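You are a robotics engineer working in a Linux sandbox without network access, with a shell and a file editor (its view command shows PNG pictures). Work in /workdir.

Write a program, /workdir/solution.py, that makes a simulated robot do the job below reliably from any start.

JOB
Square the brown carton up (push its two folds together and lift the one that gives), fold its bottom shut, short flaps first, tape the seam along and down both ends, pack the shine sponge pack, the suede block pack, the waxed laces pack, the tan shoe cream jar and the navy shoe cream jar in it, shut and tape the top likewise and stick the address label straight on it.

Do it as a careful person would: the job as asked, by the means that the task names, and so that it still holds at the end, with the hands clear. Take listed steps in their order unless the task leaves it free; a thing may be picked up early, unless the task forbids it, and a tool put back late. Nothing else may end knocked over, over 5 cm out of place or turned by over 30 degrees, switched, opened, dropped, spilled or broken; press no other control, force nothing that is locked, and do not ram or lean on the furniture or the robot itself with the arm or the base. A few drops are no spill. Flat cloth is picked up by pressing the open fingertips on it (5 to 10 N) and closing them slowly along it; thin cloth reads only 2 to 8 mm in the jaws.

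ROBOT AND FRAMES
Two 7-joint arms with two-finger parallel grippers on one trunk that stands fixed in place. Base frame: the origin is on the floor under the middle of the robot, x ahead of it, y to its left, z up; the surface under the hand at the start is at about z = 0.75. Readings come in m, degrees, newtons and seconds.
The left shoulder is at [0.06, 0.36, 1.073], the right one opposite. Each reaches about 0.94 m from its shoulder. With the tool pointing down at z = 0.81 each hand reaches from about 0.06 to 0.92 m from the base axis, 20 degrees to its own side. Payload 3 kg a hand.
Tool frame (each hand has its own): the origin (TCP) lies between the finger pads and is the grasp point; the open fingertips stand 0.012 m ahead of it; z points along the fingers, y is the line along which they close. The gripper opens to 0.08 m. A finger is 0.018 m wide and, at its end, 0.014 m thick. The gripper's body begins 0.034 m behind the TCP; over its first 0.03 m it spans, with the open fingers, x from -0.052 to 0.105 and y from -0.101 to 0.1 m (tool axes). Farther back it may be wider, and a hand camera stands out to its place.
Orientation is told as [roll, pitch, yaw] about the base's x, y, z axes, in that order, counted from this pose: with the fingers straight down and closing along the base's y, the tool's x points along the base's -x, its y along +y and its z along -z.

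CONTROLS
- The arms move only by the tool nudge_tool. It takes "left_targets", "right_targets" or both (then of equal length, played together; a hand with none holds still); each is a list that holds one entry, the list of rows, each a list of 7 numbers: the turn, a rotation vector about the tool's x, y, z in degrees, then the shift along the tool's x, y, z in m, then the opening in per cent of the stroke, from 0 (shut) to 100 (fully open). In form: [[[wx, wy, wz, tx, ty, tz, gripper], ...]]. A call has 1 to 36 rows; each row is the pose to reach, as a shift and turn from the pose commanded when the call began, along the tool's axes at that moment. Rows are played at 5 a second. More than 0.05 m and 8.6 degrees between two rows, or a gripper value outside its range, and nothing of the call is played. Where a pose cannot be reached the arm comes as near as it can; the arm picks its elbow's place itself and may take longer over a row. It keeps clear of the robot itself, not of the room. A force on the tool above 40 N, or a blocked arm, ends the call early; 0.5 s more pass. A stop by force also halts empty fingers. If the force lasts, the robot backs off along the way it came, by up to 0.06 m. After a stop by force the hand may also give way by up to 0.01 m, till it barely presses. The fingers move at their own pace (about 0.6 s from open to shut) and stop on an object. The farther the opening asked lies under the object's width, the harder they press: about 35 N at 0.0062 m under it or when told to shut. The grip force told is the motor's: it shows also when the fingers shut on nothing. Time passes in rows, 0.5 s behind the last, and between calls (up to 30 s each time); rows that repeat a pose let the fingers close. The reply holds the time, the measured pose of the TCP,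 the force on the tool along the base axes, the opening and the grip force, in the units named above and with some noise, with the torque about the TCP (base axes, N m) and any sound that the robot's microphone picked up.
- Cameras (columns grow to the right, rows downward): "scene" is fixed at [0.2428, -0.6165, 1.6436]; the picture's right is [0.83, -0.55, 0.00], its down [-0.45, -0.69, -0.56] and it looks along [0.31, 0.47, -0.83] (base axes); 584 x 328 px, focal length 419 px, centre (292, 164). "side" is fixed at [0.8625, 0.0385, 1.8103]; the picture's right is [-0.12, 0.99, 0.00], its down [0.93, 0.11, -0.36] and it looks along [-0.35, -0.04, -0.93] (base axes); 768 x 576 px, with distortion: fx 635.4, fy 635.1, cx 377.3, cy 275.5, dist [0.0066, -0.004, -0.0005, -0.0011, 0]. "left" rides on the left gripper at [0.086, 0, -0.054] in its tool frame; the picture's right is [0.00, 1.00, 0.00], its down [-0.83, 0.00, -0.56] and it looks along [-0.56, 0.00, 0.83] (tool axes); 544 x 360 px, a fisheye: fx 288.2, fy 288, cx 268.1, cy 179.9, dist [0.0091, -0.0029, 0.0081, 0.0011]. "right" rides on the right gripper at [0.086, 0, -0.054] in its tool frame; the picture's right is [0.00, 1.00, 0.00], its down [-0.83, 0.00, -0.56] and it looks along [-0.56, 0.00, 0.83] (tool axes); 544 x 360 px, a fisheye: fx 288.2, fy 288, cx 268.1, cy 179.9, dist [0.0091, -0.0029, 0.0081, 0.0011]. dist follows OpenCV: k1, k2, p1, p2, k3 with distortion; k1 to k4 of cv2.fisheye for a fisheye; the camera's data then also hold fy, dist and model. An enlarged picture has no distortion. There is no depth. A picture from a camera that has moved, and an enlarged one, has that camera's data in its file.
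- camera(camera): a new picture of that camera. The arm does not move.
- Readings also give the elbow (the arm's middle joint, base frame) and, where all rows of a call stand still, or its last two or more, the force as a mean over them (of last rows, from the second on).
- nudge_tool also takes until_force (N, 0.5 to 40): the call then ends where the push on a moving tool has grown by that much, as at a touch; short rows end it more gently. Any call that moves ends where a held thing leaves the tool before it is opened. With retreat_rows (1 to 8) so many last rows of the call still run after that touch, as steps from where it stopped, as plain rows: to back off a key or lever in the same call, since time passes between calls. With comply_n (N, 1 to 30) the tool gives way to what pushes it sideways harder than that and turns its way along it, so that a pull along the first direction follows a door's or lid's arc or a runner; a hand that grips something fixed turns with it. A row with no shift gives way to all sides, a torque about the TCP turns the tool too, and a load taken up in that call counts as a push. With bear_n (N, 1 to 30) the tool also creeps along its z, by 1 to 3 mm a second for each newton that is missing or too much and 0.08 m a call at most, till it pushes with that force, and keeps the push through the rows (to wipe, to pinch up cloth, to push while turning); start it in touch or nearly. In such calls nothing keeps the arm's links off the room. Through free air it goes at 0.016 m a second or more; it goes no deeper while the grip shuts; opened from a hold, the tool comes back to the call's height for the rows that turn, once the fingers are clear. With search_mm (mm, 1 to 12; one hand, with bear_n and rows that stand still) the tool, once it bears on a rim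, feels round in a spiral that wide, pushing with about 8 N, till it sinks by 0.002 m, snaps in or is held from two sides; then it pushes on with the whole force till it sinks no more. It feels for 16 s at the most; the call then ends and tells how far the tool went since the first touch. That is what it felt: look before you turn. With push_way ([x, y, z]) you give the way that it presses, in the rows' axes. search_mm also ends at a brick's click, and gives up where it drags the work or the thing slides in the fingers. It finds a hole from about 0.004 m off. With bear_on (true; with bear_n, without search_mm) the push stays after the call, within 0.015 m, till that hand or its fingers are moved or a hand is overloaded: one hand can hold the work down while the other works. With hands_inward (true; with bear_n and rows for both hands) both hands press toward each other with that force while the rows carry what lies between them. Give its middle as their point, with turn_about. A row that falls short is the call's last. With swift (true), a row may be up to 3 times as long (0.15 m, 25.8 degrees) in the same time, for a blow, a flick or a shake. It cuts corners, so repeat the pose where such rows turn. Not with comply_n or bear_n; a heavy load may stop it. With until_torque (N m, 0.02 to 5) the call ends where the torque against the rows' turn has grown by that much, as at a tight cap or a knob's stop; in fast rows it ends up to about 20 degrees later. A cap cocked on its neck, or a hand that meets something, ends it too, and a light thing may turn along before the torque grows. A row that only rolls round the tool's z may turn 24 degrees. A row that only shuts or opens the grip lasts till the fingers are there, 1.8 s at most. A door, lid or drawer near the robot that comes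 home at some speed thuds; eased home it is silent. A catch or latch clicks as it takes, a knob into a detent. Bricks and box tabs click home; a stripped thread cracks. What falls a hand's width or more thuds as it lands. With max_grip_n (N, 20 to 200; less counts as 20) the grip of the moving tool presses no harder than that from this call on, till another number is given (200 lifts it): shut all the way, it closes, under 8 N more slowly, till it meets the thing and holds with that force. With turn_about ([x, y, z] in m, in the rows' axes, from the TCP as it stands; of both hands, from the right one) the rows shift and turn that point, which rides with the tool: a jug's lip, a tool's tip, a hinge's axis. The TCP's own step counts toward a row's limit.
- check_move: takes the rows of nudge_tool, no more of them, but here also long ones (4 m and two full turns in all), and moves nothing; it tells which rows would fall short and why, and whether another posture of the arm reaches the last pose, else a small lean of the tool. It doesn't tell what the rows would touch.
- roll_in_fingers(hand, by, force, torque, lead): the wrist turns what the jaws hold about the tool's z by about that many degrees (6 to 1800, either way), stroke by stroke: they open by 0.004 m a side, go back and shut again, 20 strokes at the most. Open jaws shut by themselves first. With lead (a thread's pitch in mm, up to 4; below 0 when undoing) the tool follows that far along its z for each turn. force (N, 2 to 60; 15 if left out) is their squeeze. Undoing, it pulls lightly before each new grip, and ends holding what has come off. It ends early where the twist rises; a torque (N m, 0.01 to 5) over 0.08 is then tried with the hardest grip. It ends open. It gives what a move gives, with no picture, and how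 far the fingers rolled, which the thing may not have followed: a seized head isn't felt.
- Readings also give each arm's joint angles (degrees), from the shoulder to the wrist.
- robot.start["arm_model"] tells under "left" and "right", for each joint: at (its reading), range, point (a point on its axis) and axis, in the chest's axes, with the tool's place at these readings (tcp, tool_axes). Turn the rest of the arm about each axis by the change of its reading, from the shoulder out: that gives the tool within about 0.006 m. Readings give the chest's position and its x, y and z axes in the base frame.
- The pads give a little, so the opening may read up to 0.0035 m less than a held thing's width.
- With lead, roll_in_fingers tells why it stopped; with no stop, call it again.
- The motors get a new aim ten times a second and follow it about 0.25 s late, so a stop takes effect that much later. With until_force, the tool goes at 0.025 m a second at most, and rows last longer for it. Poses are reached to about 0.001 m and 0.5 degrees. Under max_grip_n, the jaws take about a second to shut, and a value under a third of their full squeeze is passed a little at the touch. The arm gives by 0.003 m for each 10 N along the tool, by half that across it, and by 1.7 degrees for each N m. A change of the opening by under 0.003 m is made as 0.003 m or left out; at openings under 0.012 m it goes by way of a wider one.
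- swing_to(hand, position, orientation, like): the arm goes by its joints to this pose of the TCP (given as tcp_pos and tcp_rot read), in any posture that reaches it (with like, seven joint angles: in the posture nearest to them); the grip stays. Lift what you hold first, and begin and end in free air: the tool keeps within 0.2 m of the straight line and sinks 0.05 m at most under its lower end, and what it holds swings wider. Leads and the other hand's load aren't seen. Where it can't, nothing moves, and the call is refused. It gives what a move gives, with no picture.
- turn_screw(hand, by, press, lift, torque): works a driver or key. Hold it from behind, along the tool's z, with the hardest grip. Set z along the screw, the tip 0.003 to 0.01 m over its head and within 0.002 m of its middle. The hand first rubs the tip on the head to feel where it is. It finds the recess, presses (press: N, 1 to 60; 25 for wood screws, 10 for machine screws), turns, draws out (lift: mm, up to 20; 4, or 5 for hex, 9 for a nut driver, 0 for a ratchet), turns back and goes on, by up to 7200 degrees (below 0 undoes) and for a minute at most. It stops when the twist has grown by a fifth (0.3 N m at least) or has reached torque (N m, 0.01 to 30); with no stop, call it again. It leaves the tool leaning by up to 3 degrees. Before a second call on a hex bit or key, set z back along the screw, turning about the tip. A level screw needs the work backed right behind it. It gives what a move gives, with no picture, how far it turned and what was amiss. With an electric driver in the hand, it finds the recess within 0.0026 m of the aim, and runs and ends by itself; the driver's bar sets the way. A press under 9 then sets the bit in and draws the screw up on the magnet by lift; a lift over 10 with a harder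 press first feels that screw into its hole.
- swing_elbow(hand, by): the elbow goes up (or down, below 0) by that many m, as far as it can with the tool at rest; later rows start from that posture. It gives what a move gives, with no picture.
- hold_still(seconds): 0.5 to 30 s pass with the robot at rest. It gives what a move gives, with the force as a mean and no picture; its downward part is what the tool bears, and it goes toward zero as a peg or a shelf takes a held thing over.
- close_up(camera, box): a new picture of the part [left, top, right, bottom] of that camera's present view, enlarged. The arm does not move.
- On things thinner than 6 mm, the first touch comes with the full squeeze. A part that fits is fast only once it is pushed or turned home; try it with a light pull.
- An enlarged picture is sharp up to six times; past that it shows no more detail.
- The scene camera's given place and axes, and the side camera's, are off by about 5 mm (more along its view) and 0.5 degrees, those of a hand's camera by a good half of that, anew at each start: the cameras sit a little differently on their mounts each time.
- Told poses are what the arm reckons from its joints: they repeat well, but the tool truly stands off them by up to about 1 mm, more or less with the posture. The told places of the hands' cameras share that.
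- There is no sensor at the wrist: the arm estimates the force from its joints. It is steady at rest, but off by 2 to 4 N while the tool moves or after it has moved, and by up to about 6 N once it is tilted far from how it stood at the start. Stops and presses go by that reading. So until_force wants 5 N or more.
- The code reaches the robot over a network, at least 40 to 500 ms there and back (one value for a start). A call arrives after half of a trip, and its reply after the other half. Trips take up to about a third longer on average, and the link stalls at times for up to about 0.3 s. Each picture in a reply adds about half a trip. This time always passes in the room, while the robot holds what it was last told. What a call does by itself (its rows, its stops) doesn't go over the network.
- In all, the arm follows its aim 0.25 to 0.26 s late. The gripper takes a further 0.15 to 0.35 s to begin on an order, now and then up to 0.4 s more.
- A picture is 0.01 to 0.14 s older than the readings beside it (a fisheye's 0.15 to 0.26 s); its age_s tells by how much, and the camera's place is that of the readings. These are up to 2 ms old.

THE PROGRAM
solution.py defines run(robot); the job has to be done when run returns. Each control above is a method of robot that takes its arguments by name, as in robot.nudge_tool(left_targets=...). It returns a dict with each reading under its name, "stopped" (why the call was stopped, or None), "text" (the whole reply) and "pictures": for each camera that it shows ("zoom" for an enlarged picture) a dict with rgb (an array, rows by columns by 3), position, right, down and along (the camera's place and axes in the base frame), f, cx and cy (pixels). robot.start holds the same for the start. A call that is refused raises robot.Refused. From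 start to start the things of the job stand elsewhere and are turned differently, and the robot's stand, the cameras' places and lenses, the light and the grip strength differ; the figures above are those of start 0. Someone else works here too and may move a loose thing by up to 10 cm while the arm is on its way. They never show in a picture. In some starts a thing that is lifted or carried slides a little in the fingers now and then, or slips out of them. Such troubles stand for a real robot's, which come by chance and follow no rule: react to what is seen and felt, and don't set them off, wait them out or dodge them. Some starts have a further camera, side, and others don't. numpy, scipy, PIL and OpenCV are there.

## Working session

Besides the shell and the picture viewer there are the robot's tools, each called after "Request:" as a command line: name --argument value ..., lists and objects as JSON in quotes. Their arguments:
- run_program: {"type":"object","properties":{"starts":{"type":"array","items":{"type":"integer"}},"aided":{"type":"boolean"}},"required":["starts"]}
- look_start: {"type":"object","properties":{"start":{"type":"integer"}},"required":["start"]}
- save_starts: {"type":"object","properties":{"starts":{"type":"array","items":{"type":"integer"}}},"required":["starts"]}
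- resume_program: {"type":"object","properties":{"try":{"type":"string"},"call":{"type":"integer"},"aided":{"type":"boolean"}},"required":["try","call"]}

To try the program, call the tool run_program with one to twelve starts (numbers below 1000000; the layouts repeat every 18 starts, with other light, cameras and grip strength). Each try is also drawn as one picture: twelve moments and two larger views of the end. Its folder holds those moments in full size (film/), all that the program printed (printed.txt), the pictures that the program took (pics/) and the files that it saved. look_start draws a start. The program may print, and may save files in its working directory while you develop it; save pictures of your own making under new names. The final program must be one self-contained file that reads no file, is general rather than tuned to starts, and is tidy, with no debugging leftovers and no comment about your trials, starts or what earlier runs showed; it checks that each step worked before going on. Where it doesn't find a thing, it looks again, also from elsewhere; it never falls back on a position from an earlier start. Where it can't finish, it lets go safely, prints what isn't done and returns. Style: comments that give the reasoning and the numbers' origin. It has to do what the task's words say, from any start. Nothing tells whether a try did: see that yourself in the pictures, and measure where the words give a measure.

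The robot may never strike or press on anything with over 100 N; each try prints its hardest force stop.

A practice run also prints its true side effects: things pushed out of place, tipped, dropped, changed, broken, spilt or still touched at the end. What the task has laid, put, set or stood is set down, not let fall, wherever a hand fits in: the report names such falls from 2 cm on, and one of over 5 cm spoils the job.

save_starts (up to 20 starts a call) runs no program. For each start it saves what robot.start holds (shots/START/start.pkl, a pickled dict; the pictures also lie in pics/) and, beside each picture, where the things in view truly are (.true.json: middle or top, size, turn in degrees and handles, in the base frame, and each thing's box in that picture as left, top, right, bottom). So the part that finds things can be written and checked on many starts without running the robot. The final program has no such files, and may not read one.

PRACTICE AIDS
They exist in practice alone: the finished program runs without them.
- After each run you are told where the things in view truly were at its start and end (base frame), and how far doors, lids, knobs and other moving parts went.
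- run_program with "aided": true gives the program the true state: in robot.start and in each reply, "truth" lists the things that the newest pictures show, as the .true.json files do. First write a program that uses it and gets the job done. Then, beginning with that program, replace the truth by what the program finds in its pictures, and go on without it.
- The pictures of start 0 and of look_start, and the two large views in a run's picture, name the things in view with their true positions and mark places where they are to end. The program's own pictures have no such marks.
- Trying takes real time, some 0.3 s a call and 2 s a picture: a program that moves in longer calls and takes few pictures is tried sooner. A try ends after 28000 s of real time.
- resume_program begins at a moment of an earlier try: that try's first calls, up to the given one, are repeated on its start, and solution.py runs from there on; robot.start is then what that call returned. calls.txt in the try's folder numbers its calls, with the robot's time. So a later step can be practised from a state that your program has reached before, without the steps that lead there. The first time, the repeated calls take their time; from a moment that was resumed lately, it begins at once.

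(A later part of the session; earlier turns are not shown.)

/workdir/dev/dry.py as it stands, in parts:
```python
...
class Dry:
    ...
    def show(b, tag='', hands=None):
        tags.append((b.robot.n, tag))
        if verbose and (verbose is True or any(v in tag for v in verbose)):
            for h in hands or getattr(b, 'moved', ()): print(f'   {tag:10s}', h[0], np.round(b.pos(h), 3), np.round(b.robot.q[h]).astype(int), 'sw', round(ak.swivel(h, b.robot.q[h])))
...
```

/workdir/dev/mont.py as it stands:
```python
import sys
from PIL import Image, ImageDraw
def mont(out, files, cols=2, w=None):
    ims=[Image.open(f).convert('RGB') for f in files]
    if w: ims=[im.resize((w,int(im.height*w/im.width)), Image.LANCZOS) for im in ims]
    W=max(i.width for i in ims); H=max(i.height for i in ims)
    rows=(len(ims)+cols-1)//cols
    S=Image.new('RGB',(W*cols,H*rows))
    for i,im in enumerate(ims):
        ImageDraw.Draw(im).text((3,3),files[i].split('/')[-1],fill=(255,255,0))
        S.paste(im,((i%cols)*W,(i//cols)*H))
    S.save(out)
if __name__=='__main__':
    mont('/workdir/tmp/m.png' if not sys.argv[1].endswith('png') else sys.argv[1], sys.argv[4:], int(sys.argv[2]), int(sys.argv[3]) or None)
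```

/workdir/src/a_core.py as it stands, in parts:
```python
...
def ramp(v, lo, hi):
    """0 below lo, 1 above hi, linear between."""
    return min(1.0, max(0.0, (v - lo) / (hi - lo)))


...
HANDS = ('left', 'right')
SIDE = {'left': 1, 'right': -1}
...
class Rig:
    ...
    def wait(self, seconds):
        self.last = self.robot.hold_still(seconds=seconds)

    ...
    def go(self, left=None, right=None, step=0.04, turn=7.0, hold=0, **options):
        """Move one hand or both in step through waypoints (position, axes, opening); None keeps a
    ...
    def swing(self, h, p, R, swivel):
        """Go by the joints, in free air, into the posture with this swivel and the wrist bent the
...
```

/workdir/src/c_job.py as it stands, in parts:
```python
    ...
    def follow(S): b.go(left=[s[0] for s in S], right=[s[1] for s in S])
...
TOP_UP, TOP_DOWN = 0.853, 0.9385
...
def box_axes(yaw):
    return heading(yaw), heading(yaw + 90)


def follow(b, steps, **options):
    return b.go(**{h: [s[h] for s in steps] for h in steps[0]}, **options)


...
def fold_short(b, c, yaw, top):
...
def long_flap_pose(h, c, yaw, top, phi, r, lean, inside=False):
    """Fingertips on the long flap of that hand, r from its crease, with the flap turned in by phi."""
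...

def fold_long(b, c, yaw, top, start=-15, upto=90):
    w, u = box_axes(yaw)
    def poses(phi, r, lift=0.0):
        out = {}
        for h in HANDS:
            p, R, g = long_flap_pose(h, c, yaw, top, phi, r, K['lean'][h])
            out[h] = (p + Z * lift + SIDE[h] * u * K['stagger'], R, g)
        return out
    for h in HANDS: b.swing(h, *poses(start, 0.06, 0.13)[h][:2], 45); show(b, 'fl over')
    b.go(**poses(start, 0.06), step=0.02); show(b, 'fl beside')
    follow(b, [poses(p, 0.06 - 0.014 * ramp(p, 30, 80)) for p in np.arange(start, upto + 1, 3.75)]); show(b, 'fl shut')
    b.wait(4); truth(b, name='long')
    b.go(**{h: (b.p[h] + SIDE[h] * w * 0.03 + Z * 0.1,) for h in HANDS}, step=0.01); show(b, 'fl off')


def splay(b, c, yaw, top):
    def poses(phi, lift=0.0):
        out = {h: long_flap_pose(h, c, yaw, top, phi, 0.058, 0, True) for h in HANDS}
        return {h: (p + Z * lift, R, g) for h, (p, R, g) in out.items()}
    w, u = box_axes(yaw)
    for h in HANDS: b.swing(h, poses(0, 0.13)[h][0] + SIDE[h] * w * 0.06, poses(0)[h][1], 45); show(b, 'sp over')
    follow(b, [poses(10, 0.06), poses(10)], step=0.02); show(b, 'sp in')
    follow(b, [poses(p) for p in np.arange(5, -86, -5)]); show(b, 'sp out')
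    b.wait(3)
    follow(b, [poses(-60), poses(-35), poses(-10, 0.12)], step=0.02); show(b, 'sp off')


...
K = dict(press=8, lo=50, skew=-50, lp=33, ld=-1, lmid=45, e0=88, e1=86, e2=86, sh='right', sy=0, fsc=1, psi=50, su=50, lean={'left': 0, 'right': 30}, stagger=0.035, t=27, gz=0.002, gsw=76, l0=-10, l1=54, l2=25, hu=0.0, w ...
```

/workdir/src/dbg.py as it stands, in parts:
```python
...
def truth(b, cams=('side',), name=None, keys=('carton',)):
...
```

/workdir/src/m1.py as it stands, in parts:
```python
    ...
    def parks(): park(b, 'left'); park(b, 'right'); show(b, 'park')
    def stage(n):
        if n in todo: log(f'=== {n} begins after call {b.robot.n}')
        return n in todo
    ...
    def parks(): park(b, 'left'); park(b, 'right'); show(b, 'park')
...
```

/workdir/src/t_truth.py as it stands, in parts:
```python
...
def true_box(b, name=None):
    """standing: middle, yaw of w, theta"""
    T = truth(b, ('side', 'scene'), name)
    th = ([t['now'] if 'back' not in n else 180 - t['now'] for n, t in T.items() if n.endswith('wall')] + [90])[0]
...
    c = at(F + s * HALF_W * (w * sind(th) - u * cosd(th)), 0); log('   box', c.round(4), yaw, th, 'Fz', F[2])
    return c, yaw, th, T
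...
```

```bash
cd /workdir; cat src/m1.py src/dbg.py src/t_truth.py dev/b.sh dev/logs.sh
```

```text
STAGES = 'open stand square fold shift tape flip splay pack fold2 tape2 label'.split()
def main(b):
    todo = STAGES[STAGES.index(FROM):STAGES.index(UPTO) + 1]
    def parks(): park(b, 'left'); park(b, 'right'); show(b, 'park')
    def stage(n):
        if n in todo: log(f'=== {n} begins after call {b.robot.n}')
        return n in todo
    if FROM == 'open': park(b, 'right')
    T = {t['name']: t for t in b.robot.start.get('truth') or []}; T.update(truth(b, ('side', 'scene', 'left', 'right'), keys=()))
    T.setdefault('order board', dict(centre=[0.499, 0.369, 0.754], yaw=-93)); handle, gyaw, right, left = true_scene(T)
    near = min(handle[0] - 0.09, T['order board']['centre'][0] - 0.1125)
    work = V(max(0.58, near + 0.075), np.clip(-0.045, right + 0.195, left - 0.16), 0); psi = K['psi']
    mid = V(work[0], (left + right) / 2, 0); log('work', work, 'mid', mid, 'handle', handle)
    if stage('open'):
        c, yaw = true_flat(T); slack = left - right - FLAT_LEN
        to = V(handle[0] - 0.04, right + FLAT_LEN / 2 + max(0.003, (slack - 0.034) / 2), TABLE)
        slide_flat(b, c, yaw, to)
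        c, yaw = true_flat(truth(b, ('side', 'left'))); log('to', to, 'is', c, yaw); x = max(c[0], 0.6)
        open_tube(b, c[0], c[1] + FLAT_LEN / 2, x); park(b, 'left')
    if stage('stand'):
        T2, th, F = true_tube(b, 'open')
        edge = F + V(-0.1355, -0.17 * cosd(th) + 0.055, 0.17 * sind(th) + 0.004)
        stand_up(b, edge, mid + V(0.065, 0, 0)); parks()
    if stage('square'):
        c, yaw, th, _ = true_box(b, 'stood')
        square_up(b, c, yaw, th, mid, work, psi, TABLE + 0.245)
    if stage('fold'):
        c, yaw, th, _ = true_box(b, 'squared'); fold_short(b, c, yaw, TOP_DOWN)
        c, yaw, th, _ = true_box(b, 'short'); fold_long(b, c, yaw, TOP_DOWN); parks()
    def taping(top, name):
        c, yaw, th, _ = true_box(b, name + '0'); h2, gy = true_gun(b)
        take_gun(b, h2, gy); route = gun_route(h2, gy, c, yaw, top); b.go(right=route); show(b, 'route')
        tape(b, c, yaw, top); put_gun(b, route); parks(); true_gun(b); c, yaw, _, _ = true_box(b, name + '1'); w, u = box_axes(yaw)
        save(look(b, 'right', at(c - u * 0.124, top - 0.03), u, 40, 0.25), name + '2'); park(b, 'right')
        save(look(b, 'left', at(c + u * 0.124, top - 0.03), -u, 40, 0.25), name + '3'); park(b, 'left')
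    if stage('shift'): shift_gun(b, *true_gun(b), 0.028); parks()
    if stage('tape'): taping(TOP_DOWN, 'tape')
    if stage('flip'):
        c, yaw, th, _ = true_box(b); turn_shut_box(b, c, yaw, mid, TOP_DOWN)
        c, yaw, th, _ = true_box(b, 'turned'); flip(b, c, yaw); parks()
        c, yaw, th, _ = true_box(b, 'flipped'); square_up(b, c, yaw, 90, mid, work, psi, TOP_UP + 0.06, 90)
    if stage('splay'):
        c, yaw, th, _ = true_box(b, 'yawed'); splay(b, c, yaw, TOP_UP); parks()
    if stage('pack'):
        for n, cy, *rest in GOODS:
            c, yaw, th, T2 = true_box(b, 'p' + n[:3]); T.update(T2)
            pack(b, c, yaw, V(*T[n]['centre']), cy + (T[n]['yaw'] if 'pack' in n else 0), *rest, 'jar' in n)
        parks(); truth(b, ('side', 'scene'), 'packed', keys=('pack', 'jar'))
    if stage('fold2'):
        c, yaw, th, _ = true_box(b); fold_short(b, c, yaw, TOP_UP)
        c, yaw, th, _ = true_box(b, 'short2'); fold_long(b, c, yaw, TOP_UP, -60); parks()
    if stage('tape2'): taping(TOP_UP, 'top')
    if stage('label'):
        c, yaw, th, T2 = true_box(b); T.update(T2)
        take_label(b, V(*T['address label']['centre']), gyaw); lay_label(b, c, yaw, TOP_UP); parks(); truth(b, ('side', 'scene'), 'label', keys=('label', 'carton'))
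    log('=== end after call', b.robot.n); truth(b, ('side', 'scene'), 'end')
def dry(b, T):
    import os
    K.update(eval(os.environ.get('K', '{}'))); only = os.environ.get('S', 'open stand square fold tape flip pack fold2 tape2 label').split()
    park(b, 'right'); park(b, 'left')
    c, yaw = true_flat(T); handle, gyaw, right, left = true_scene(T)
    slack = left - right - FLAT_LEN
    to = V(handle[0] - 0.04, right + FLAT_LEN / 2 + max(0.003, (slack - 0.034) / 2), TABLE); x = max(to[0], K.get('tx', 0.6))
    near = min(handle[0] - 0.09, T['order board']['centre'][0] - 0.1125)
    work = V(max(K.get('xmin', 0.58), near + 0.075), np.clip(K.get('yc', -0.045), right + 0.195, left - 0.16), 0); psi = K.get('psi', 45)
    mid = V(K.get('fx', work[0]), (left + right) / 2, 0)
    def parks(): park(b, 'left'); park(b, 'right'); show(b, 'park')
    if 'open' in only:
        slide_flat(b, c, yaw, to); open_tube(b, to[0], to[1] + FLAT_LEN / 2, x); park(b, 'left')
    if 'stand' in only:
        stand_up(b, V(x - 0.1355, to[1] - 0.135 + 0.055, 0.885), mid + V(0.065, 0, 0)); parks()
    if 'square' in only: square_up(b, mid, 0, 50, mid, work, psi, TABLE + 0.245)
    if 'fold' in only: fold_short(b, work, psi, TOP_DOWN); fold_long(b, work, psi, TOP_DOWN); parks()
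    h2 = handle + heading(gyaw + 90) * 0.028
    def taping(top):
        b.robot.ignore = {'handle', 'gun'}
        take_gun(b, h2, gyaw); route = gun_route(h2, gyaw, work, psi, top); b.go(right=route); show(b, 'route')
        tape(b, work, psi, top); put_gun(b, route); b.robot.ignore = set(); parks()
    if 'tape' in only:
        b.robot.ignore = {'handle', 'gun'}; shift_gun(b, handle, gyaw, 0.028); taping(TOP_DOWN)
    for n in ('gun', 'handle'): c_, h_, y_ = b.robot.O[n]; b.robot.O[n] = (c_ + h2 - handle, h_, y_)
    if 'flip' in only:
        turn_shut_box(b, work, psi, mid, TOP_DOWN); flip(b, mid, 0); parks(); square_up(b, mid, 0, 90, mid, work, psi, TOP_UP + 0.06, 90); splay(b, work, psi, TOP_UP); parks()
    if 'pack' in only:
        for n, cy, *rest in GOODS:
            b.robot.ignore |= {n.split()[0]}
            pack(b, work, psi, V(*T[n]['centre']), cy + (T[n]['yaw'] if 'pack' in n else 0), *rest, 'jar' in n)
        parks()
    if 'fold2' in only: fold_short(b, work, psi, TOP_UP); fold_long(b, work, psi, TOP_UP, -60); parks()
    if 'tape2' in only: taping(TOP_UP)
    if 'label' in only:
        b.robot.ignore = {'feeder'}; take_label(b, V(*T['address label']['centre']), gyaw); b.robot.ignore = set(); lay_label(b, work, psi, TOP_UP); parks()
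from PIL import Image
LOG = open('log.txt', 'w')
def log(*a): print(*a, file=LOG, flush=True)
def swivel_of(b, h):
    q = np.radians(b.last[h + '_joint angles']) * JOINT_SIGN[h]
    R3 = Rz(q[0]) @ Ry(q[1]) @ Rz(q[2]); e = R3 @ UPPER_ARM; d = unit(e + R3 @ Ry(q[3]) @ FOREARM)
    up = unit(Z - d * d[2]); return math.degrees(math.atan2(e @ (-SIDE[h] * np.cross(d, up)), e @ up))
def show(b, tag='', hands=None):
    L = b.last; s = f"[{b.robot.n}] {tag} t={L.get('time')} {(L.get('stopped') or '')[:90]}"
    for h in hands or getattr(b, 'moved', HANDS):
        s += '\n    ' + ' '.join(str(x).replace(' ', '') for x in (h[0], [round(v, 3) for v in L[h + '_tcp_pos']], [round(v) for v in L[h + '_tcp_rot']], 'F', [round(v) for v in L[h + '_ft_force']], 'T', [round(v, 1) for v in L[h + '_torque']], 'w', L[h + '_grip_width'], 'q', [round(v) for v in L[h + '_joint angles']], 'sw', round(swivel_of(b, h))))
    log(s)
def save(P, name): Image.fromarray(P['rgb'] if isinstance(P, dict) else P).save(name + '.png')
class Counted:
    def __init__(s, r): s._r = r; s.n = CALL0; s.start = r.start; s.Refused = r.Refused
    def __getattr__(s, k):
        f = getattr(s._r, k)
        def call(**kw):
            s.n += 1; return f(**kw)
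        return call
def truth(b, cams=('side',), name=None, keys=('carton',)):
    T = {}
    for c in cams:
        try: P = b.picture(c)
        except b.robot.Refused: P = b.picture('scene')
        if name: save(P, name + ('' if c == cams[0] else '_' + c))
        T.update({t['name']: t for t in b.truth or []})
    out = []
    for n, t in T.items():
        if any(k in n for k in keys) and 'leaflet' not in n:
            n = n.replace('brown carton ', '').replace('brown carton', 'C').replace(' flap', '').replace('bottom', 'bot')
            out.append(f"{n}={t['now']:.0f}" if 'now' in t else f"{n}@{t.get('centre', t.get('top'))} y{t.get('yaw')} t{t.get('tilt')}".replace(', ', ','))
    log(f'[{b.robot.n}] truth:', '; '.join(out))
    return T
def zoom_at(b, cam, X0, size, name):
    P = b.picture(cam); d = X0 - P['position']; c = d @ P['along']
    u, v = P['cx'] + P['f'] * (d @ P['right']) / c, P['cy'] + P['f'] * (d @ P['down']) / c; r = size * P['f'] / c / 2
    H, W = P['rgb'].shape[:2]
    save(b.robot.close_up(camera=cam, box=[int(x) for x in (max(0, u - r), max(0, v - r * 0.75), min(W, u + r), min(H, v + r * 0.75))])['pictures']['zoom'], name)
def run(robot):
    b = Rig(Counted(robot))
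    try: main(b)
    except (Failed, robot.Refused) as e:
        log('ABORT', repr(e)); print('ABORT', e); truth(b, ('side', 'scene'), 'abort')
def true_flat(T):
    t = T['brown carton inside']; yaw = t['yaw'] + 90
    return at(V(*t['top']) + heading(yaw) * 0.0445 - heading(yaw + 90) * 0.085, TABLE), yaw
def true_scene(T):
    L = T['address label']; yaw = L['yaw'] + 90; f, e = heading(yaw), heading(yaw + 90)
    gb = V(*L['centre']) + 0.0752 * f + 0.0719 * e
    handle = V(*L['centre']) - 0.019 * f + 0.14 * e
    O = T['order board']; y2 = O['yaw'] + 90
    x = handle[0] - 0.04
    right = max((gb + 0.14 * e + f * s)[1] for s in (-0.17, x + 0.135 - gb[0]))
    left = (V(*O['centre']) - 0.115 * heading(y2 + 90) + heading(y2) * (x - O['centre'][0]))[1]
    return handle, yaw, right, left
def true_tube(b, name=None):
    """lying: middle of the upper long flap's near edge"""
    T = truth(b, ('side', 'scene'), name)
    th = [t['now'] if 'back' not in n else 180 - t['now'] for n, t in T.items() if n.endswith('wall')][0]
    f = V(*T['brown carton']['centre']) if 'brown carton' in T else None
    return T, th, f
def true_box(b, name=None):
    """standing: middle, yaw of w, theta"""
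    T = truth(b, ('side', 'scene'), name)
    th = ([t['now'] if 'back' not in n else 180 - t['now'] for n, t in T.items() if n.endswith('wall')] + [90])[0]
    F = V(*T['brown carton']['centre']); yaw = T['brown carton']['yaw'] + 90
    yaw = wrap(yaw - 25, 180) + 25; w, u = box_axes(yaw); s = 1 if F[2] > 0.85 else -1
    c = at(F + s * HALF_W * (w * sind(th) - u * cosd(th)), 0); log('   box', c.round(4), yaw, th, 'Fz', F[2])
    return c, yaw, th, T
def true_gun(b):
    T = truth(b, ('side', 'scene'), keys=('gun',)); t = T['red tape gun']
    return V(*t['handles'][0]), t['yaw']
#!/bin/bash
# usage: b.sh main [from [upto [call0]]]
cd /workdir; cat src/a_core.py src/b_see.py src/c_job.py src/dbg.py src/t_truth.py src/$1.py > solution.py 2>/dev/null; echo "FROM, UPTO, CALL0 = '${2:-open}', '${3:-label}', ${4:-0}" >> solution.py; python3 -m py_compile solution.py && echo built $@
#!/bin/bash
# usage: logs.sh nruns [pic...]  : tails of the last n runs' logs, montage of the named pictures
cd /workdir; rm -f tmp/a.png; n=$1; shift; F=""
for R in $(ls -d runs/* | sort -V | tail -$n); do echo "== $R"; awk '/^    [lr] \[/{sub(/^ +/,""); printf " | %s", $0; next} {printf "\n%s", $0}' $R/log.txt | grep -E "${G:-.}" | sed -E "${Q:-s/ q \[[^]]*\] sw -?[0-9]+//g}; s/ t=[0-9.]+ //" | cut -c1-${W:-220} | tail -${N:-60}; for p in "$@"; do for q in $R/$p.png; do [ -f $q ] && F="$F $q"; done; done; done
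echo; date +%T; [ -n "$F" ] && python3 dev/mont.py tmp/a.png ${C:-3} ${PW:-480} $F
```

```bash
cd /workdir; N=45 W=330 dev/logs.sh 1 short2 long packed; ls runs/054
```

```text
== runs/054_start5
[233] p over | l [0.436,0.452,1.02] [0,-7,-90] F [1,-2,1] T [0.2,0.0,-0.2] w 0.0421
[236] p shut | l [0.436,0.452,0.801] [0,-7,-90] F [1,-2,0] T [0.2,0.1,-0.1] w 0.0483
[238] p above | l [0.546,-0.028,1.02] [0,-7,-131] F [0,-2,0] T [0.1,0.1,-0.1] w 0.0483
[240] p down | l [0.551,-0.022,0.813] [0,-7,-131] F [0,-2,0] T [0.1,0.1,0.1] w 0.0483
[242] p off | l [0.551,-0.022,1.021] [0,-7,-131] F [-1,0,0] T [0.1,-0.0,-0.2] w 0.0614
[244] truth: C@[0.638,0.076,0.802] y-41.0 t90; inside@[0.58,0.011,0.758] y-41.0 tNone; back top=-48; left top=-0; right top=-0; front top=-48; back wall=91; left wall=89; right wall=89; back bot=90
   box [0.5802 0.0109 0.    ] 49.0 89.4 Fz 0.802
[245] p over | l [0.431,0.372,1.02] [0,-7,-90] F [0,-2,0] T [0.2,-0.1,-0.1] w 0.0614
[248] p shut | l [0.431,0.372,0.801] [0,-7,-90] F [1,-2,1] T [0.2,0.1,-0.1] w 0.0483
[250] p above | l [0.547,-0.026,1.02] [0,-7,-131] F [0,-2,-1] T [0.1,0.3,-0.1] w 0.0483
[252] p down | l [0.55,-0.023,0.837] [0,-7,-131] F [0,-1,-1] T [0.1,0.0,0.0] w 0.0481
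[254] p off | l [0.55,-0.023,1.02] [0,-7,-131] F [0,-1,-2] T [0.0,0.2,-0.2] w 0.0612
[256] park | r [0.55,-0.42,1.13] [0,0,0] F [1,-2,0] T [0.2,0.1,0.1] w 0.08
[258] truth: shine sponge pack@[0.602,0.034,0.772] y-131.0 t0; suede block pack@[0.602,0.035,0.803] y49.0 t0; waxed laces pack@[0.601,0.034,0.827] y49.0 t0; tan shoe cream jar@[0.549,-0.025,0.773] y-134.0 t0; navy shoe cream jar@[0.548,-0.026,0.813] y-138.0 t0
=== fold2 begins after call 258
[260] truth: C@[0.638,0.076,0.802] y-41.0 t90; inside@[0.58,0.011,0.758] y-41.0 tNone; left top=-0
   box [0.5809 0.0103 0.    ] 49.0 90 Fz 0.802
[261] fs over | l [0.433,0.139,0.998] [0,0,-131] F [1,-1,0] T [0.1,0.3,-0.1] w 0.0612
[262] fs over | r [0.729,-0.119,0.998] [0,0,49] F [1,-1,0] T [0.3,0.1,0.1] w 0.08
[264] fs beside | l [0.434,0.138,0.899] [2,0,-131] F [0,-1,10] T [-0.4,-0.5,0.1] w 0.08 | r [0.729,-0.118,0.899] [1,0,49] F [1,-2,9] T [0.6,0.5,0.1] w 0.08
[265] fs level | l [0.476,0.101,0.861] [1,0,-131] F [-1,3,9] T [-0.0,-0.1,0.2] w 0.0796 | r [0.686,-0.082,0.863] [0,0,49] F [2,-3,10] T [0.3,0.5,0.2] w 0.0798
[266] fs under | l [0.473,0.104,0.829] [1,0,-131] F [3,-3,3] T [0.0,-0.1,0.0] w 0.08 | r [0.689,-0.083,0.83] [0,0,49] F [-3,2,5] T [0.1,0.3,0.2] w 0.08
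[268] truth: C@[0.638,0.077,0.802] y-41.0 t90; inside@[0.581,0.011,0.758] y-41.0 tNone; left wall=89; right wall=89; left top=152; right top=151; left bot=90; right bot=90; back bot=90
[270] fs off | l [0.448,0.126,0.988] [0,0,-131] F [1,-2,0] T [0.2,0.1,-0.2] w 0.08 | r [0.713,-0.105,0.988] [0,0,49] F [1,-1,-1] T [0.2,-0.0,0.1] w 0.08
[272] truth: C@[0.638,0.077,0.802] y-41.0 t90; inside@[0.58,0.011,0.758] y-41.0 tNone; left top=92; right top=91; left wall=89; right wall=89; back top=-48; front top=-48; left bot=90; right bot=90
   box [0.5802 0.0119 0.    ] 49.0 89.4 Fz 0.802
[273] fl over | l [0.667,0.165,1.008] [0,0,-131] F [0,0,1] T [-0.1,0.0,-0.1] w 0.08
[274] fl over | r [0.499,-0.135,1.005] [0,-30,49] F [3,-1,-1] T [0.1,0.4,0.4] w 0.08
[275] fl beside | l [0.669,0.167,0.882] [0,0,-131] F [5,5,10] T [-0.1,0.3,0.1] w 0.08 | r [0.498,-0.137,0.876] [0,-30,49] F [-3,-8,4] T [0.3,0.4,0.4] w 0.0798
[277] fl shut | l [0.586,0.073,0.866] [0,0,-131] F [-1,-1,0] T [0.0,0.0,0.1] w 0.08 | r [0.571,-0.053,0.869] [0,-30,49] F [0,-3,3] T [0.3,0.3,0.6] w 0.0798
[279] truth: C@[0.718,0.176,0.802] y-40.0 t90; back top=-86; back wall=91; left top=91; back bot=90; left wall=89; right top=91; left bot=90; front top=6; front bot=90
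[280] fl off | l [0.606,0.096,0.965] [0,0,-131] F [0,-1,1] T [0.0,-0.0,-0.2] w 0.08 | r [0.55,-0.075,0.968] [0,-30,49] F [2,0,-2] T [0.1,0.2,0.0] w 0.08
[282] park | r [0.551,-0.419,1.13] [0,0,0] F [2,-2,-1] T [0.1,-0.1,0.0] w 0.08
=== tape2 begins after call 282
[284] truth: C@[0.718,0.176,0.802] y-40.0 t90; front top=6; left top=91; left wall=89
   box [0.6614 0.1099 0.    ] 50.0 89.4 Fz 0.802
[286] truth: tape gun board@[0.58,-0.325,0.754] y-88.0 t0; red tape gun@[0.576,-0.214,0.788] y1.0 t0
[287] g over | r [0.525,-0.233,0.991] [0,27,-179] F [2,1,1] T [-0.1,0.2,0.1] w 0.08
[290] g shut | r [0.525,-0.232,0.791] [0,27,-179] F [1,0,1] T [0.1,0.4,0.2] w 0.0219
[291] g lift | r [0.525,-0.233,0.831] [0,26,-179] F [2,0,-6] T [-0.1,0.4,0.1] w 0.0219
[292] route | r [0.85,-0.048,1.066] [21,-62,31] F [3,0,-6] T [0.3,0.3,0.2] w 0.0219
[293] h over | l [0.585,0.174,1.034] [0,-25,-40] F [2,-2,0] T [0.2,0.2,-0.0] w 0.08
[295] BLOCKEDstopped in row 9 (left hand): the force on the tool passed its limit at 45 N (the readings | l [0.61,0.152,0.9] [8,-24,-43] F [2,-3,16] T [1.2,-0.3,0.1] w 0.08
ABORT Blocked('a move did not get through (stopped in row 9 (left hand): the force on the tool passed its limit at 45 N (the readings are from after the stop); the commanded pose is now the measured one)')
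[297] truth: C@[0.725,0.182,0.802] y-40.0 t90; left top=91; left wall=89; front top=8; back top=-50; back wall=91; left bot=90; right top=90; back bot=90

11:07:09ls: cannot access 'runs/054': No such file or directory
```

```bash
cd /workdir; python3 - <<'E'
s=open('src/c_job.py').read()
old=s[s.index("def fold_long"):s.index("def splay")]
new='''def fold_long(b, c, yaw, top, start=-15, upto=90):
    w, u = box_axes(yaw)
    def poses(phi, out=0.0, lift=0.0):
        r = 0.064 - 0.004 * ramp(phi, -30, 0) - 0.014 * ramp(phi, 30, 80)
        found = {h: long_flap_pose(h, c, yaw, top, phi, r, K['lean'][h]) for h in HANDS}
        return {h: (p + Z * lift + SIDE[h] * (u * K['stagger'] + w * out), R, g) for h, (p, R, g) in found.items()}
    for h in HANDS: b.swing(h, *poses(start, 0.035, 0.13)[h][:2], 45); show(b, 'fl over')
    b.go(**poses(start, 0.035), step=0.02); show(b, 'fl beside')
    b.go(**poses(start), step=0.007); show(b, 'fl at')
    follow(b, [poses(p) for p in np.linspace(start, upto, int((upto - start) / 3.9) + 1)]); show(b, 'fl shut')
    b.wait(4); truth(b, name='long')
    b.go(**{h: (b.p[h] + SIDE[h] * w * 0.03 + Z * 0.1,) for h in HANDS}, step=0.01); show(b, 'fl off')


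'''
s=s.replace(old,new)
open('src/c_job.py','w').write(s)
s=open('src/m1.py').read()
s=s.replace("splay pack fold2 tape2","splay pack fold2 long2 tape2",1)
s=s.replace("""fold_short(b, c, yaw, TOP_UP)
        c, yaw, th, _ = true_box(b, 'short2'); fold_long(b, c, yaw, TOP_UP, -60); parks()""","""fold_short(b, c, yaw, TOP_UP)
    if stage('long2'):
        c, yaw, th, _ = true_box(b, 'short2'); fold_long(b, c, yaw, TOP_UP, -48); parks()""")
s=s.replace("TOP_UP, -60)","TOP_UP, -48)")
open('src/m1.py','w').write(s)
E
dev/b.sh m1 long2 label 270
```

```text
built m1 long2 label 270
```

Request:
resume_program --try "runs/054_start5" --call 270 --aided true

```text
start 5: the program ran to its end; ended at 865 s after 84 calls; force stops 1, the hardest at 40 N; side effects: label is still touched; picture: runs/055_start5/film.png
truly, at the start (base frame, m): brown carton middle [0.538, 0.111, 0.752], turned -91.0 degrees; shine sponge pack middle [0.554, 0.326, 0.777], turned -96.0 degrees; brown carton inside top [0.494, 0.112, 0.838], turned -91.0 degrees; suede block pack middle [0.555, 0.431, 0.772], turned 0.0 degrees; waxed laces pack middle [0.447, 0.289, 0.77], turned -3.0 degrees; tan shoe cream jar middle [0.436, 0.448, 0.779], turned -93.0 degrees; navy shoe cream jar middle [0.431, 0.368, 0.779], turned -93.0 degrees; address label middle [0.506, -0.399, 0.834], turned -88.0 degrees; brown carton back top flap middle [0.628, -0.061, 0.762], turned to 0.0 degrees (shut 90.0, open 0.0); brown carton back wall middle [0.534, -0.059, 0.762], turned to 178.0 degrees (shut 90.0, open 0.0); order board middle [0.499, 0.369, 0.754], turned -93.0 degrees; brown carton front top flap middle [0.632, 0.109, 0.752], turned to 0.0 degrees (shut 90.0, open 0.0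); brown carton left top flap middle [0.629, 0.144, 0.759], turned to 0.0 degrees (shut 90.0, open 0.0); red tape gun middle [0.576, -0.24, 0.788], turned 2.0 degrees; brown carton back bottom flap middle [0.441, -0.057, 0.762], turned to 0.0 degrees (shut 90.0, open 0.0); brown carton left wall middle [0.539, 0.146, 0.759], turned to 2.0 degrees (shut 90.0, open 0.0)
truly, at the end (base frame, m): brown carton middle [0.598, 0.119, 0.802], turned -39.0 degrees; address label middle [0.549, -0.429, 1.078], turned 0.0 degrees; label feeder middle [0.532, -0.399, 0.796], turned -89.0 degrees; order board middle [0.499, 0.37, 0.754], turned -93.0 degrees; tape gun board middle [0.58, -0.325, 0.754], turned -88.0 degrees; canvas white lid middle [0.7, 0.36, 0.764], turned -105.0 degrees; black polish dauber middle [0.712, 0.48, 0.764], turned 10.0 degrees; red tape gun middle [0.576, -0.215, 0.788], turned 1.0 degrees; canvas white tin middle [0.7, 0.36, 0.758], turned -105.0 degrees; white-bristled dauber middle [0.713, 0.54, 0.764], turned 5.0 degrees; beige rag middle [0.542, -0.619, 0.767], its own corners [[0.553, -0.625, 0.753], [0.625, -0.666, 0.753], [0.474, -0.722, 0.757], [0.47, -0.579, 0.753]], 38% lying open; black-bristled shoe brush middle [0.681, -0.581, 0.768], turned -108.0 degrees; black polish lid middle [0.71, 0.26, 0.764], turned -80.0 degrees; brown carton left top flap middle [0.483, 0.1, 0.849], turned to 90.0 degrees (shut 90.0, open 0.0); brown carton front top flap middle [0.571, 0.085, 0.853], turned to 90.3 degrees (shut 90.0, open 0.0); black polish tin middle [0.71, 0.26, 0.758], turned -80.0 degrees
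truly, parts that move: brown carton back top flap turns from 90 (shut) to 0 (open) degrees: 0 at the start, -85 to 90.3 on the way, 90.1 at the end; brown carton back wall turns from 90 (shut) to 0 (open) degrees: 178 at the start, 90.6 to 178 on the way, 90.6 at the end; brown carton front top flap turns from 90 (shut) to 0 (open) degrees: 0 at the start, -84.7 to 90.3 on the way, 90.3 at the end; brown carton left top flap turns from 90 (shut) to 0 (open) degrees: 0 at the start, -0.5 to 143.6 on the way, 90 at the end; brown carton back bottom flap turns from 90 (shut) to 0 (open) degrees: 0 at the start, 0 to 90.1 on the way, 90 at the end; brown carton left wall turns from 90 (shut) to 0 (open) degrees: 2 at the start, 2 to 89.5 on the way, 89.4 at the end; brown carton right top flap turns from 90 (shut) to 0 (open) degrees: -0.1 at the start, -0.1 to 142.9 on the way, 90 at the end; brown carton right wall turns from 90 (shut) to 0 (open) degrees: 89.4 at the start, 89.4 to 89.4 on the way, 89.4 at the end
```

```bash
cd /workdir; N=70 W=300 C=3 PW=520 dev/logs.sh 1 long top1 top2 top3 label label_scene
```

```text
== runs/055_start5
[274] truth: 
work [0.58       0.01034234 0.        ] mid [0.58       0.03623826 0.        ] handle [ 0.48212564 -0.25974837  0.834     ]
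=== long2 begins after call 274
[276] truth: C@[0.639,0.075,0.802] y-41.0 t90; right top=86; left top=86; right wall=89; left wall=89; back top=-48; front top=-48; right bot=90; left bot=90
   box [0.5812 0.0099 0.    ] 49.0 89.4 Fz 0.802
[277] fl over | l [0.684,0.181,1.028] [0,0,-131] F [1,-1,0] T [0.1,0.1,-0.1] w 0.08
[278] fl over | r [0.483,-0.158,1.024] [0,-30,49] F [3,-1,0] T [0.2,0.3,0.3] w 0.08
[279] fl beside | l [0.684,0.18,0.897] [0,0,-131] F [1,0,1] T [0.1,0.1,0.0] w 0.08 | r [0.483,-0.156,0.894] [0,-30,49] F [2,0,1] T [0.2,0.1,0.1] w 0.08
[280] fl at | l [0.66,0.155,0.897] [0,0,-131] F [1,0,1] T [0.1,0.2,-0.1] w 0.08 | r [0.505,-0.13,0.894] [0,-30,49] F [1,-2,-1] T [0.2,0.1,0.2] w 0.08
[281] fl shut | l [0.587,0.069,0.868] [0,0,-131] F [-2,-1,7] T [0.1,0.1,0.1] w 0.08 | r [0.572,-0.054,0.873] [0,-30,49] F [5,1,10] T [0.3,0.4,0.3] w 0.08
[283] truth: C@[0.638,0.076,0.802] y-41.0 t90; front top=89; back top=86; left top=90; right top=90; back wall=91; left wall=89; front bot=90; right wall=89; back bot=90; left bot=90; right bot=90
[284] fl off | l [0.608,0.093,0.966] [0,0,-131] F [0,0,0] T [0.0,0.1,-0.2] w 0.08 | r [0.552,-0.077,0.968] [0,-30,49] F [2,0,-2] T [0.1,0.4,0.1] w 0.08
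[286] park | r [0.55,-0.419,1.13] [0,0,0] F [1,-1,0] T [0.2,0.1,0.1] w 0.08
=== tape2 begins after call 286
[288] truth: C@[0.638,0.076,0.802] y-41.0 t90
   box [0.5809 0.0103 0.    ] 49.0 90 Fz 0.802
[290] truth: tape gun board@[0.58,-0.325,0.754] y-88.0 t0; red tape gun@[0.576,-0.214,0.788] y1.0 t0
[291] g over | r [0.525,-0.232,0.991] [0,27,-179] F [1,-1,0] T [0.1,0.1,0.2] w 0.08
[294] g shut | r [0.525,-0.232,0.791] [0,27,-179] F [0,-1,0] T [0.3,0.2,0.3] w 0.0219
[295] g lift | r [0.525,-0.233,0.831] [0,26,-179] F [2,1,-5] T [-0.0,0.6,0.0] w 0.0219
[296] route | r [0.766,-0.151,1.066] [21,-62,31] F [3,-1,-5] T [0.1,0.4,0.3] w 0.0219
[297] h over | l [0.505,0.076,1.033] [0,-25,-41] F [3,-2,2] T [0.2,0.3,0.1] w 0.08
[299] h near | l [0.528,0.056,0.878] [0,-25,-41] F [1,-3,10] T [0.3,0.1,0.1] w 0.0798
[300] h press | l [0.528,0.056,0.869] [0,-25,-41] F [2,-2,24] T [0.5,0.2,0.1] w 0.0789
[302] t near | r [0.744,-0.132,0.976] [21,-61,31] F [4,-2,-4] T [0.3,0.5,0.6] w 0.0219
[303] t wall | r [0.725,-0.117,0.98] [17,-62,34] F [9,-6,-5] T [-0.3,-0.4,0.7] w 0.0223
[304] t up | r [0.725,-0.116,1.037] [18,-62,33] F [8,-3,-8] T [-0.3,-0.4,0.5] w 0.0223
[305] t corner | r [0.682,-0.078,1.059] [-13,-62,60] F [7,-3,-3] T [-0.1,-0.1,0.7] w 0.0223
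[307] t half | r [0.612,-0.017,1.062] [-11,-63,59] F [5,-3,3] T [0.3,0.4,0.5] w 0.0219
[310] h2 near | l [0.63,0.066,0.883] [0,-25,-131] F [0,-4,0] T [0.3,0.2,-0.2] w 0.08
[311] h2 press | l [0.629,0.067,0.869] [0,-25,-131] F [-3,0,18] T [0.5,0.3,-0.2] w 0.08
[312] t top | r [0.41,0.158,1.029] [-60,-44,100] F [4,-1,-2] T [0.2,0.8,0.4] w 0.0219
[313] t corner2 | r [0.368,0.194,0.977] [-72,-32,107] F [5,-1,-5] T [0.1,0.7,0.4] w 0.0219
[314] t wall2 | r [0.379,0.185,0.979] [-71,-33,107] F [-2,5,-4] T [0.5,1.2,0.3] w 0.0221
[315] t down | r [0.38,0.184,0.935] [-71,-33,107] F [-1,4,-3] T [0.6,1.1,0.5] w 0.0221
[316] t off | r [0.387,0.178,1.059] [-62,-43,101] F [4,1,-6] T [0.2,0.4,0.3] w 0.0221
[317] h2 off | l [0.629,0.186,0.923] [0,-25,-131] F [0,-4,0] T [0.4,0.0,-0.3] w 0.08
[319] t back | r [0.614,-0.019,1.106] [-12,-62,60] F [4,0,-6] T [0.2,0.3,0.3] w 0.0219
[321] gp near | r [0.524,-0.232,0.831] [0,27,-179] F [1,1,-4] T [-0.1,0.4,0.2] w 0.0219
[322] gp down | r [0.525,-0.233,0.792] [0,27,-179] F [1,0,-2] T [-0.1,0.3,0.1] w 0.0219
[323] gp off | r [0.525,-0.233,0.991] [0,27,-179] F [2,1,-1] T [-0.1,0.2,0.1] w 0.0359
[325] park | r [0.55,-0.42,1.13] [0,0,0] F [2,0,-2] T [0.1,0.1,0.1] w 0.0359
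[327] truth: tape gun board@[0.58,-0.325,0.754] y-88.0 t0; red tape gun@[0.576,-0.215,0.788] y1.0 t0
[329] truth: C@[0.64,0.077,0.802] y-41.0 t90
   box [0.5829 0.0113 0.    ] 49.0 90 Fz 0.802
=== label begins after call 335
[337] truth: C@[0.64,0.077,0.802] y-41.0 t90
   box [0.5829 0.0113 0.    ] 49.0 90 Fz 0.802
[338] l over | r [0.507,-0.39,1.031] [53,-36,-126] F [2,-2,1] T [0.0,0.2,-0.2] w 0.0359
[339] l front | r [0.428,-0.393,0.841] [68,-25,-133] F [3,0,2] T [0.1,0.4,-0.1] w 0.0278
[340] l in | r [0.457,-0.393,0.841] [68,-25,-133] F [1,0,1] T [-0.3,0.1,-0.1] w 0.0278
[341] l shut | r [0.459,-0.392,0.848] [69,-24,-134] F [0,2,31] T [-0.1,-0.7,0.1] w 0.0021
[343] l up | r [0.487,-0.391,0.991] [57,-33,-128] F [2,1,-1] T [-0.2,0.0,-0.1] w 0.0005
[344] l above | r [0.551,-0.008,0.948] [66,-26,-176] F [2,-1,2] T [0.0,0.1,-0.2] w 0.0005
[345] l down | r [0.539,0.005,0.886] [38,-39,-160] F [1,-10,27] T [1.8,-1.4,-0.5] w 0.0005
[348] l off | r [0.516,0.024,0.94] [40,-42,-160] F [1,-1,0] T [0.1,0.2,-0.4] w 0.0163
[350] park | r [0.55,-0.421,1.13] [0,0,0] F [1,0,1] T [-0.1,0.0,-0.0] w 0.0163
[352] truth: C@[0.598,0.119,0.802] y-39.0 t90; address label@[0.548,-0.429,1.078] y0.0 t90; label feeder@[0.532,-0.399,0.796] y-89.0 t0; left top=90; front top=90
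=== end after call 352
[354] truth: C@[0.598,0.119,0.802] y-39.0 t90; left top=90; front top=90

11:19:34
```

View /workdir/tmp/a.png

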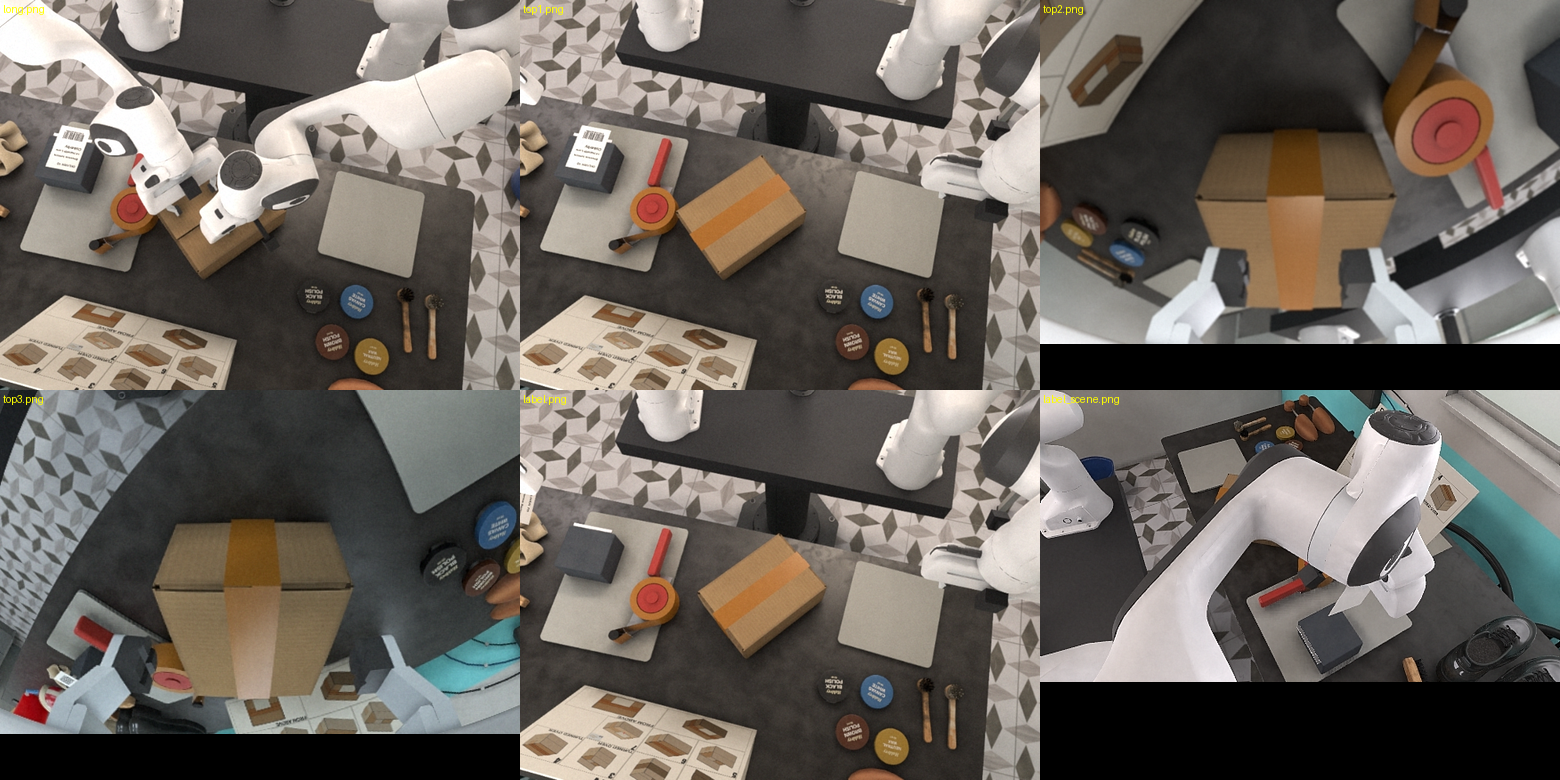

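```bash
cd /workdir; grep -l -i label dev/e*.py; for f in $(grep -l -i "address label" dev/e*.py | tail -3); do echo "#### $f"; cat $f | cut -c1-220; done; grep -l "address label" runs/*/log.txt runs/*/printed.txt 2>/dev/null | head -30
```

```text
dev/e1.py
dev/e10.py
dev/e2.py
dev/e25.py
dev/e26.py
dev/e27.py
runs/015_start0/log.txt
runs/033_start0/log.txt
runs/034_start0/log.txt
runs/036_start0/log.txt
runs/055_start5/log.txt
runs/002_start0/printed.txt
runs/004_start0/printed.txt
```

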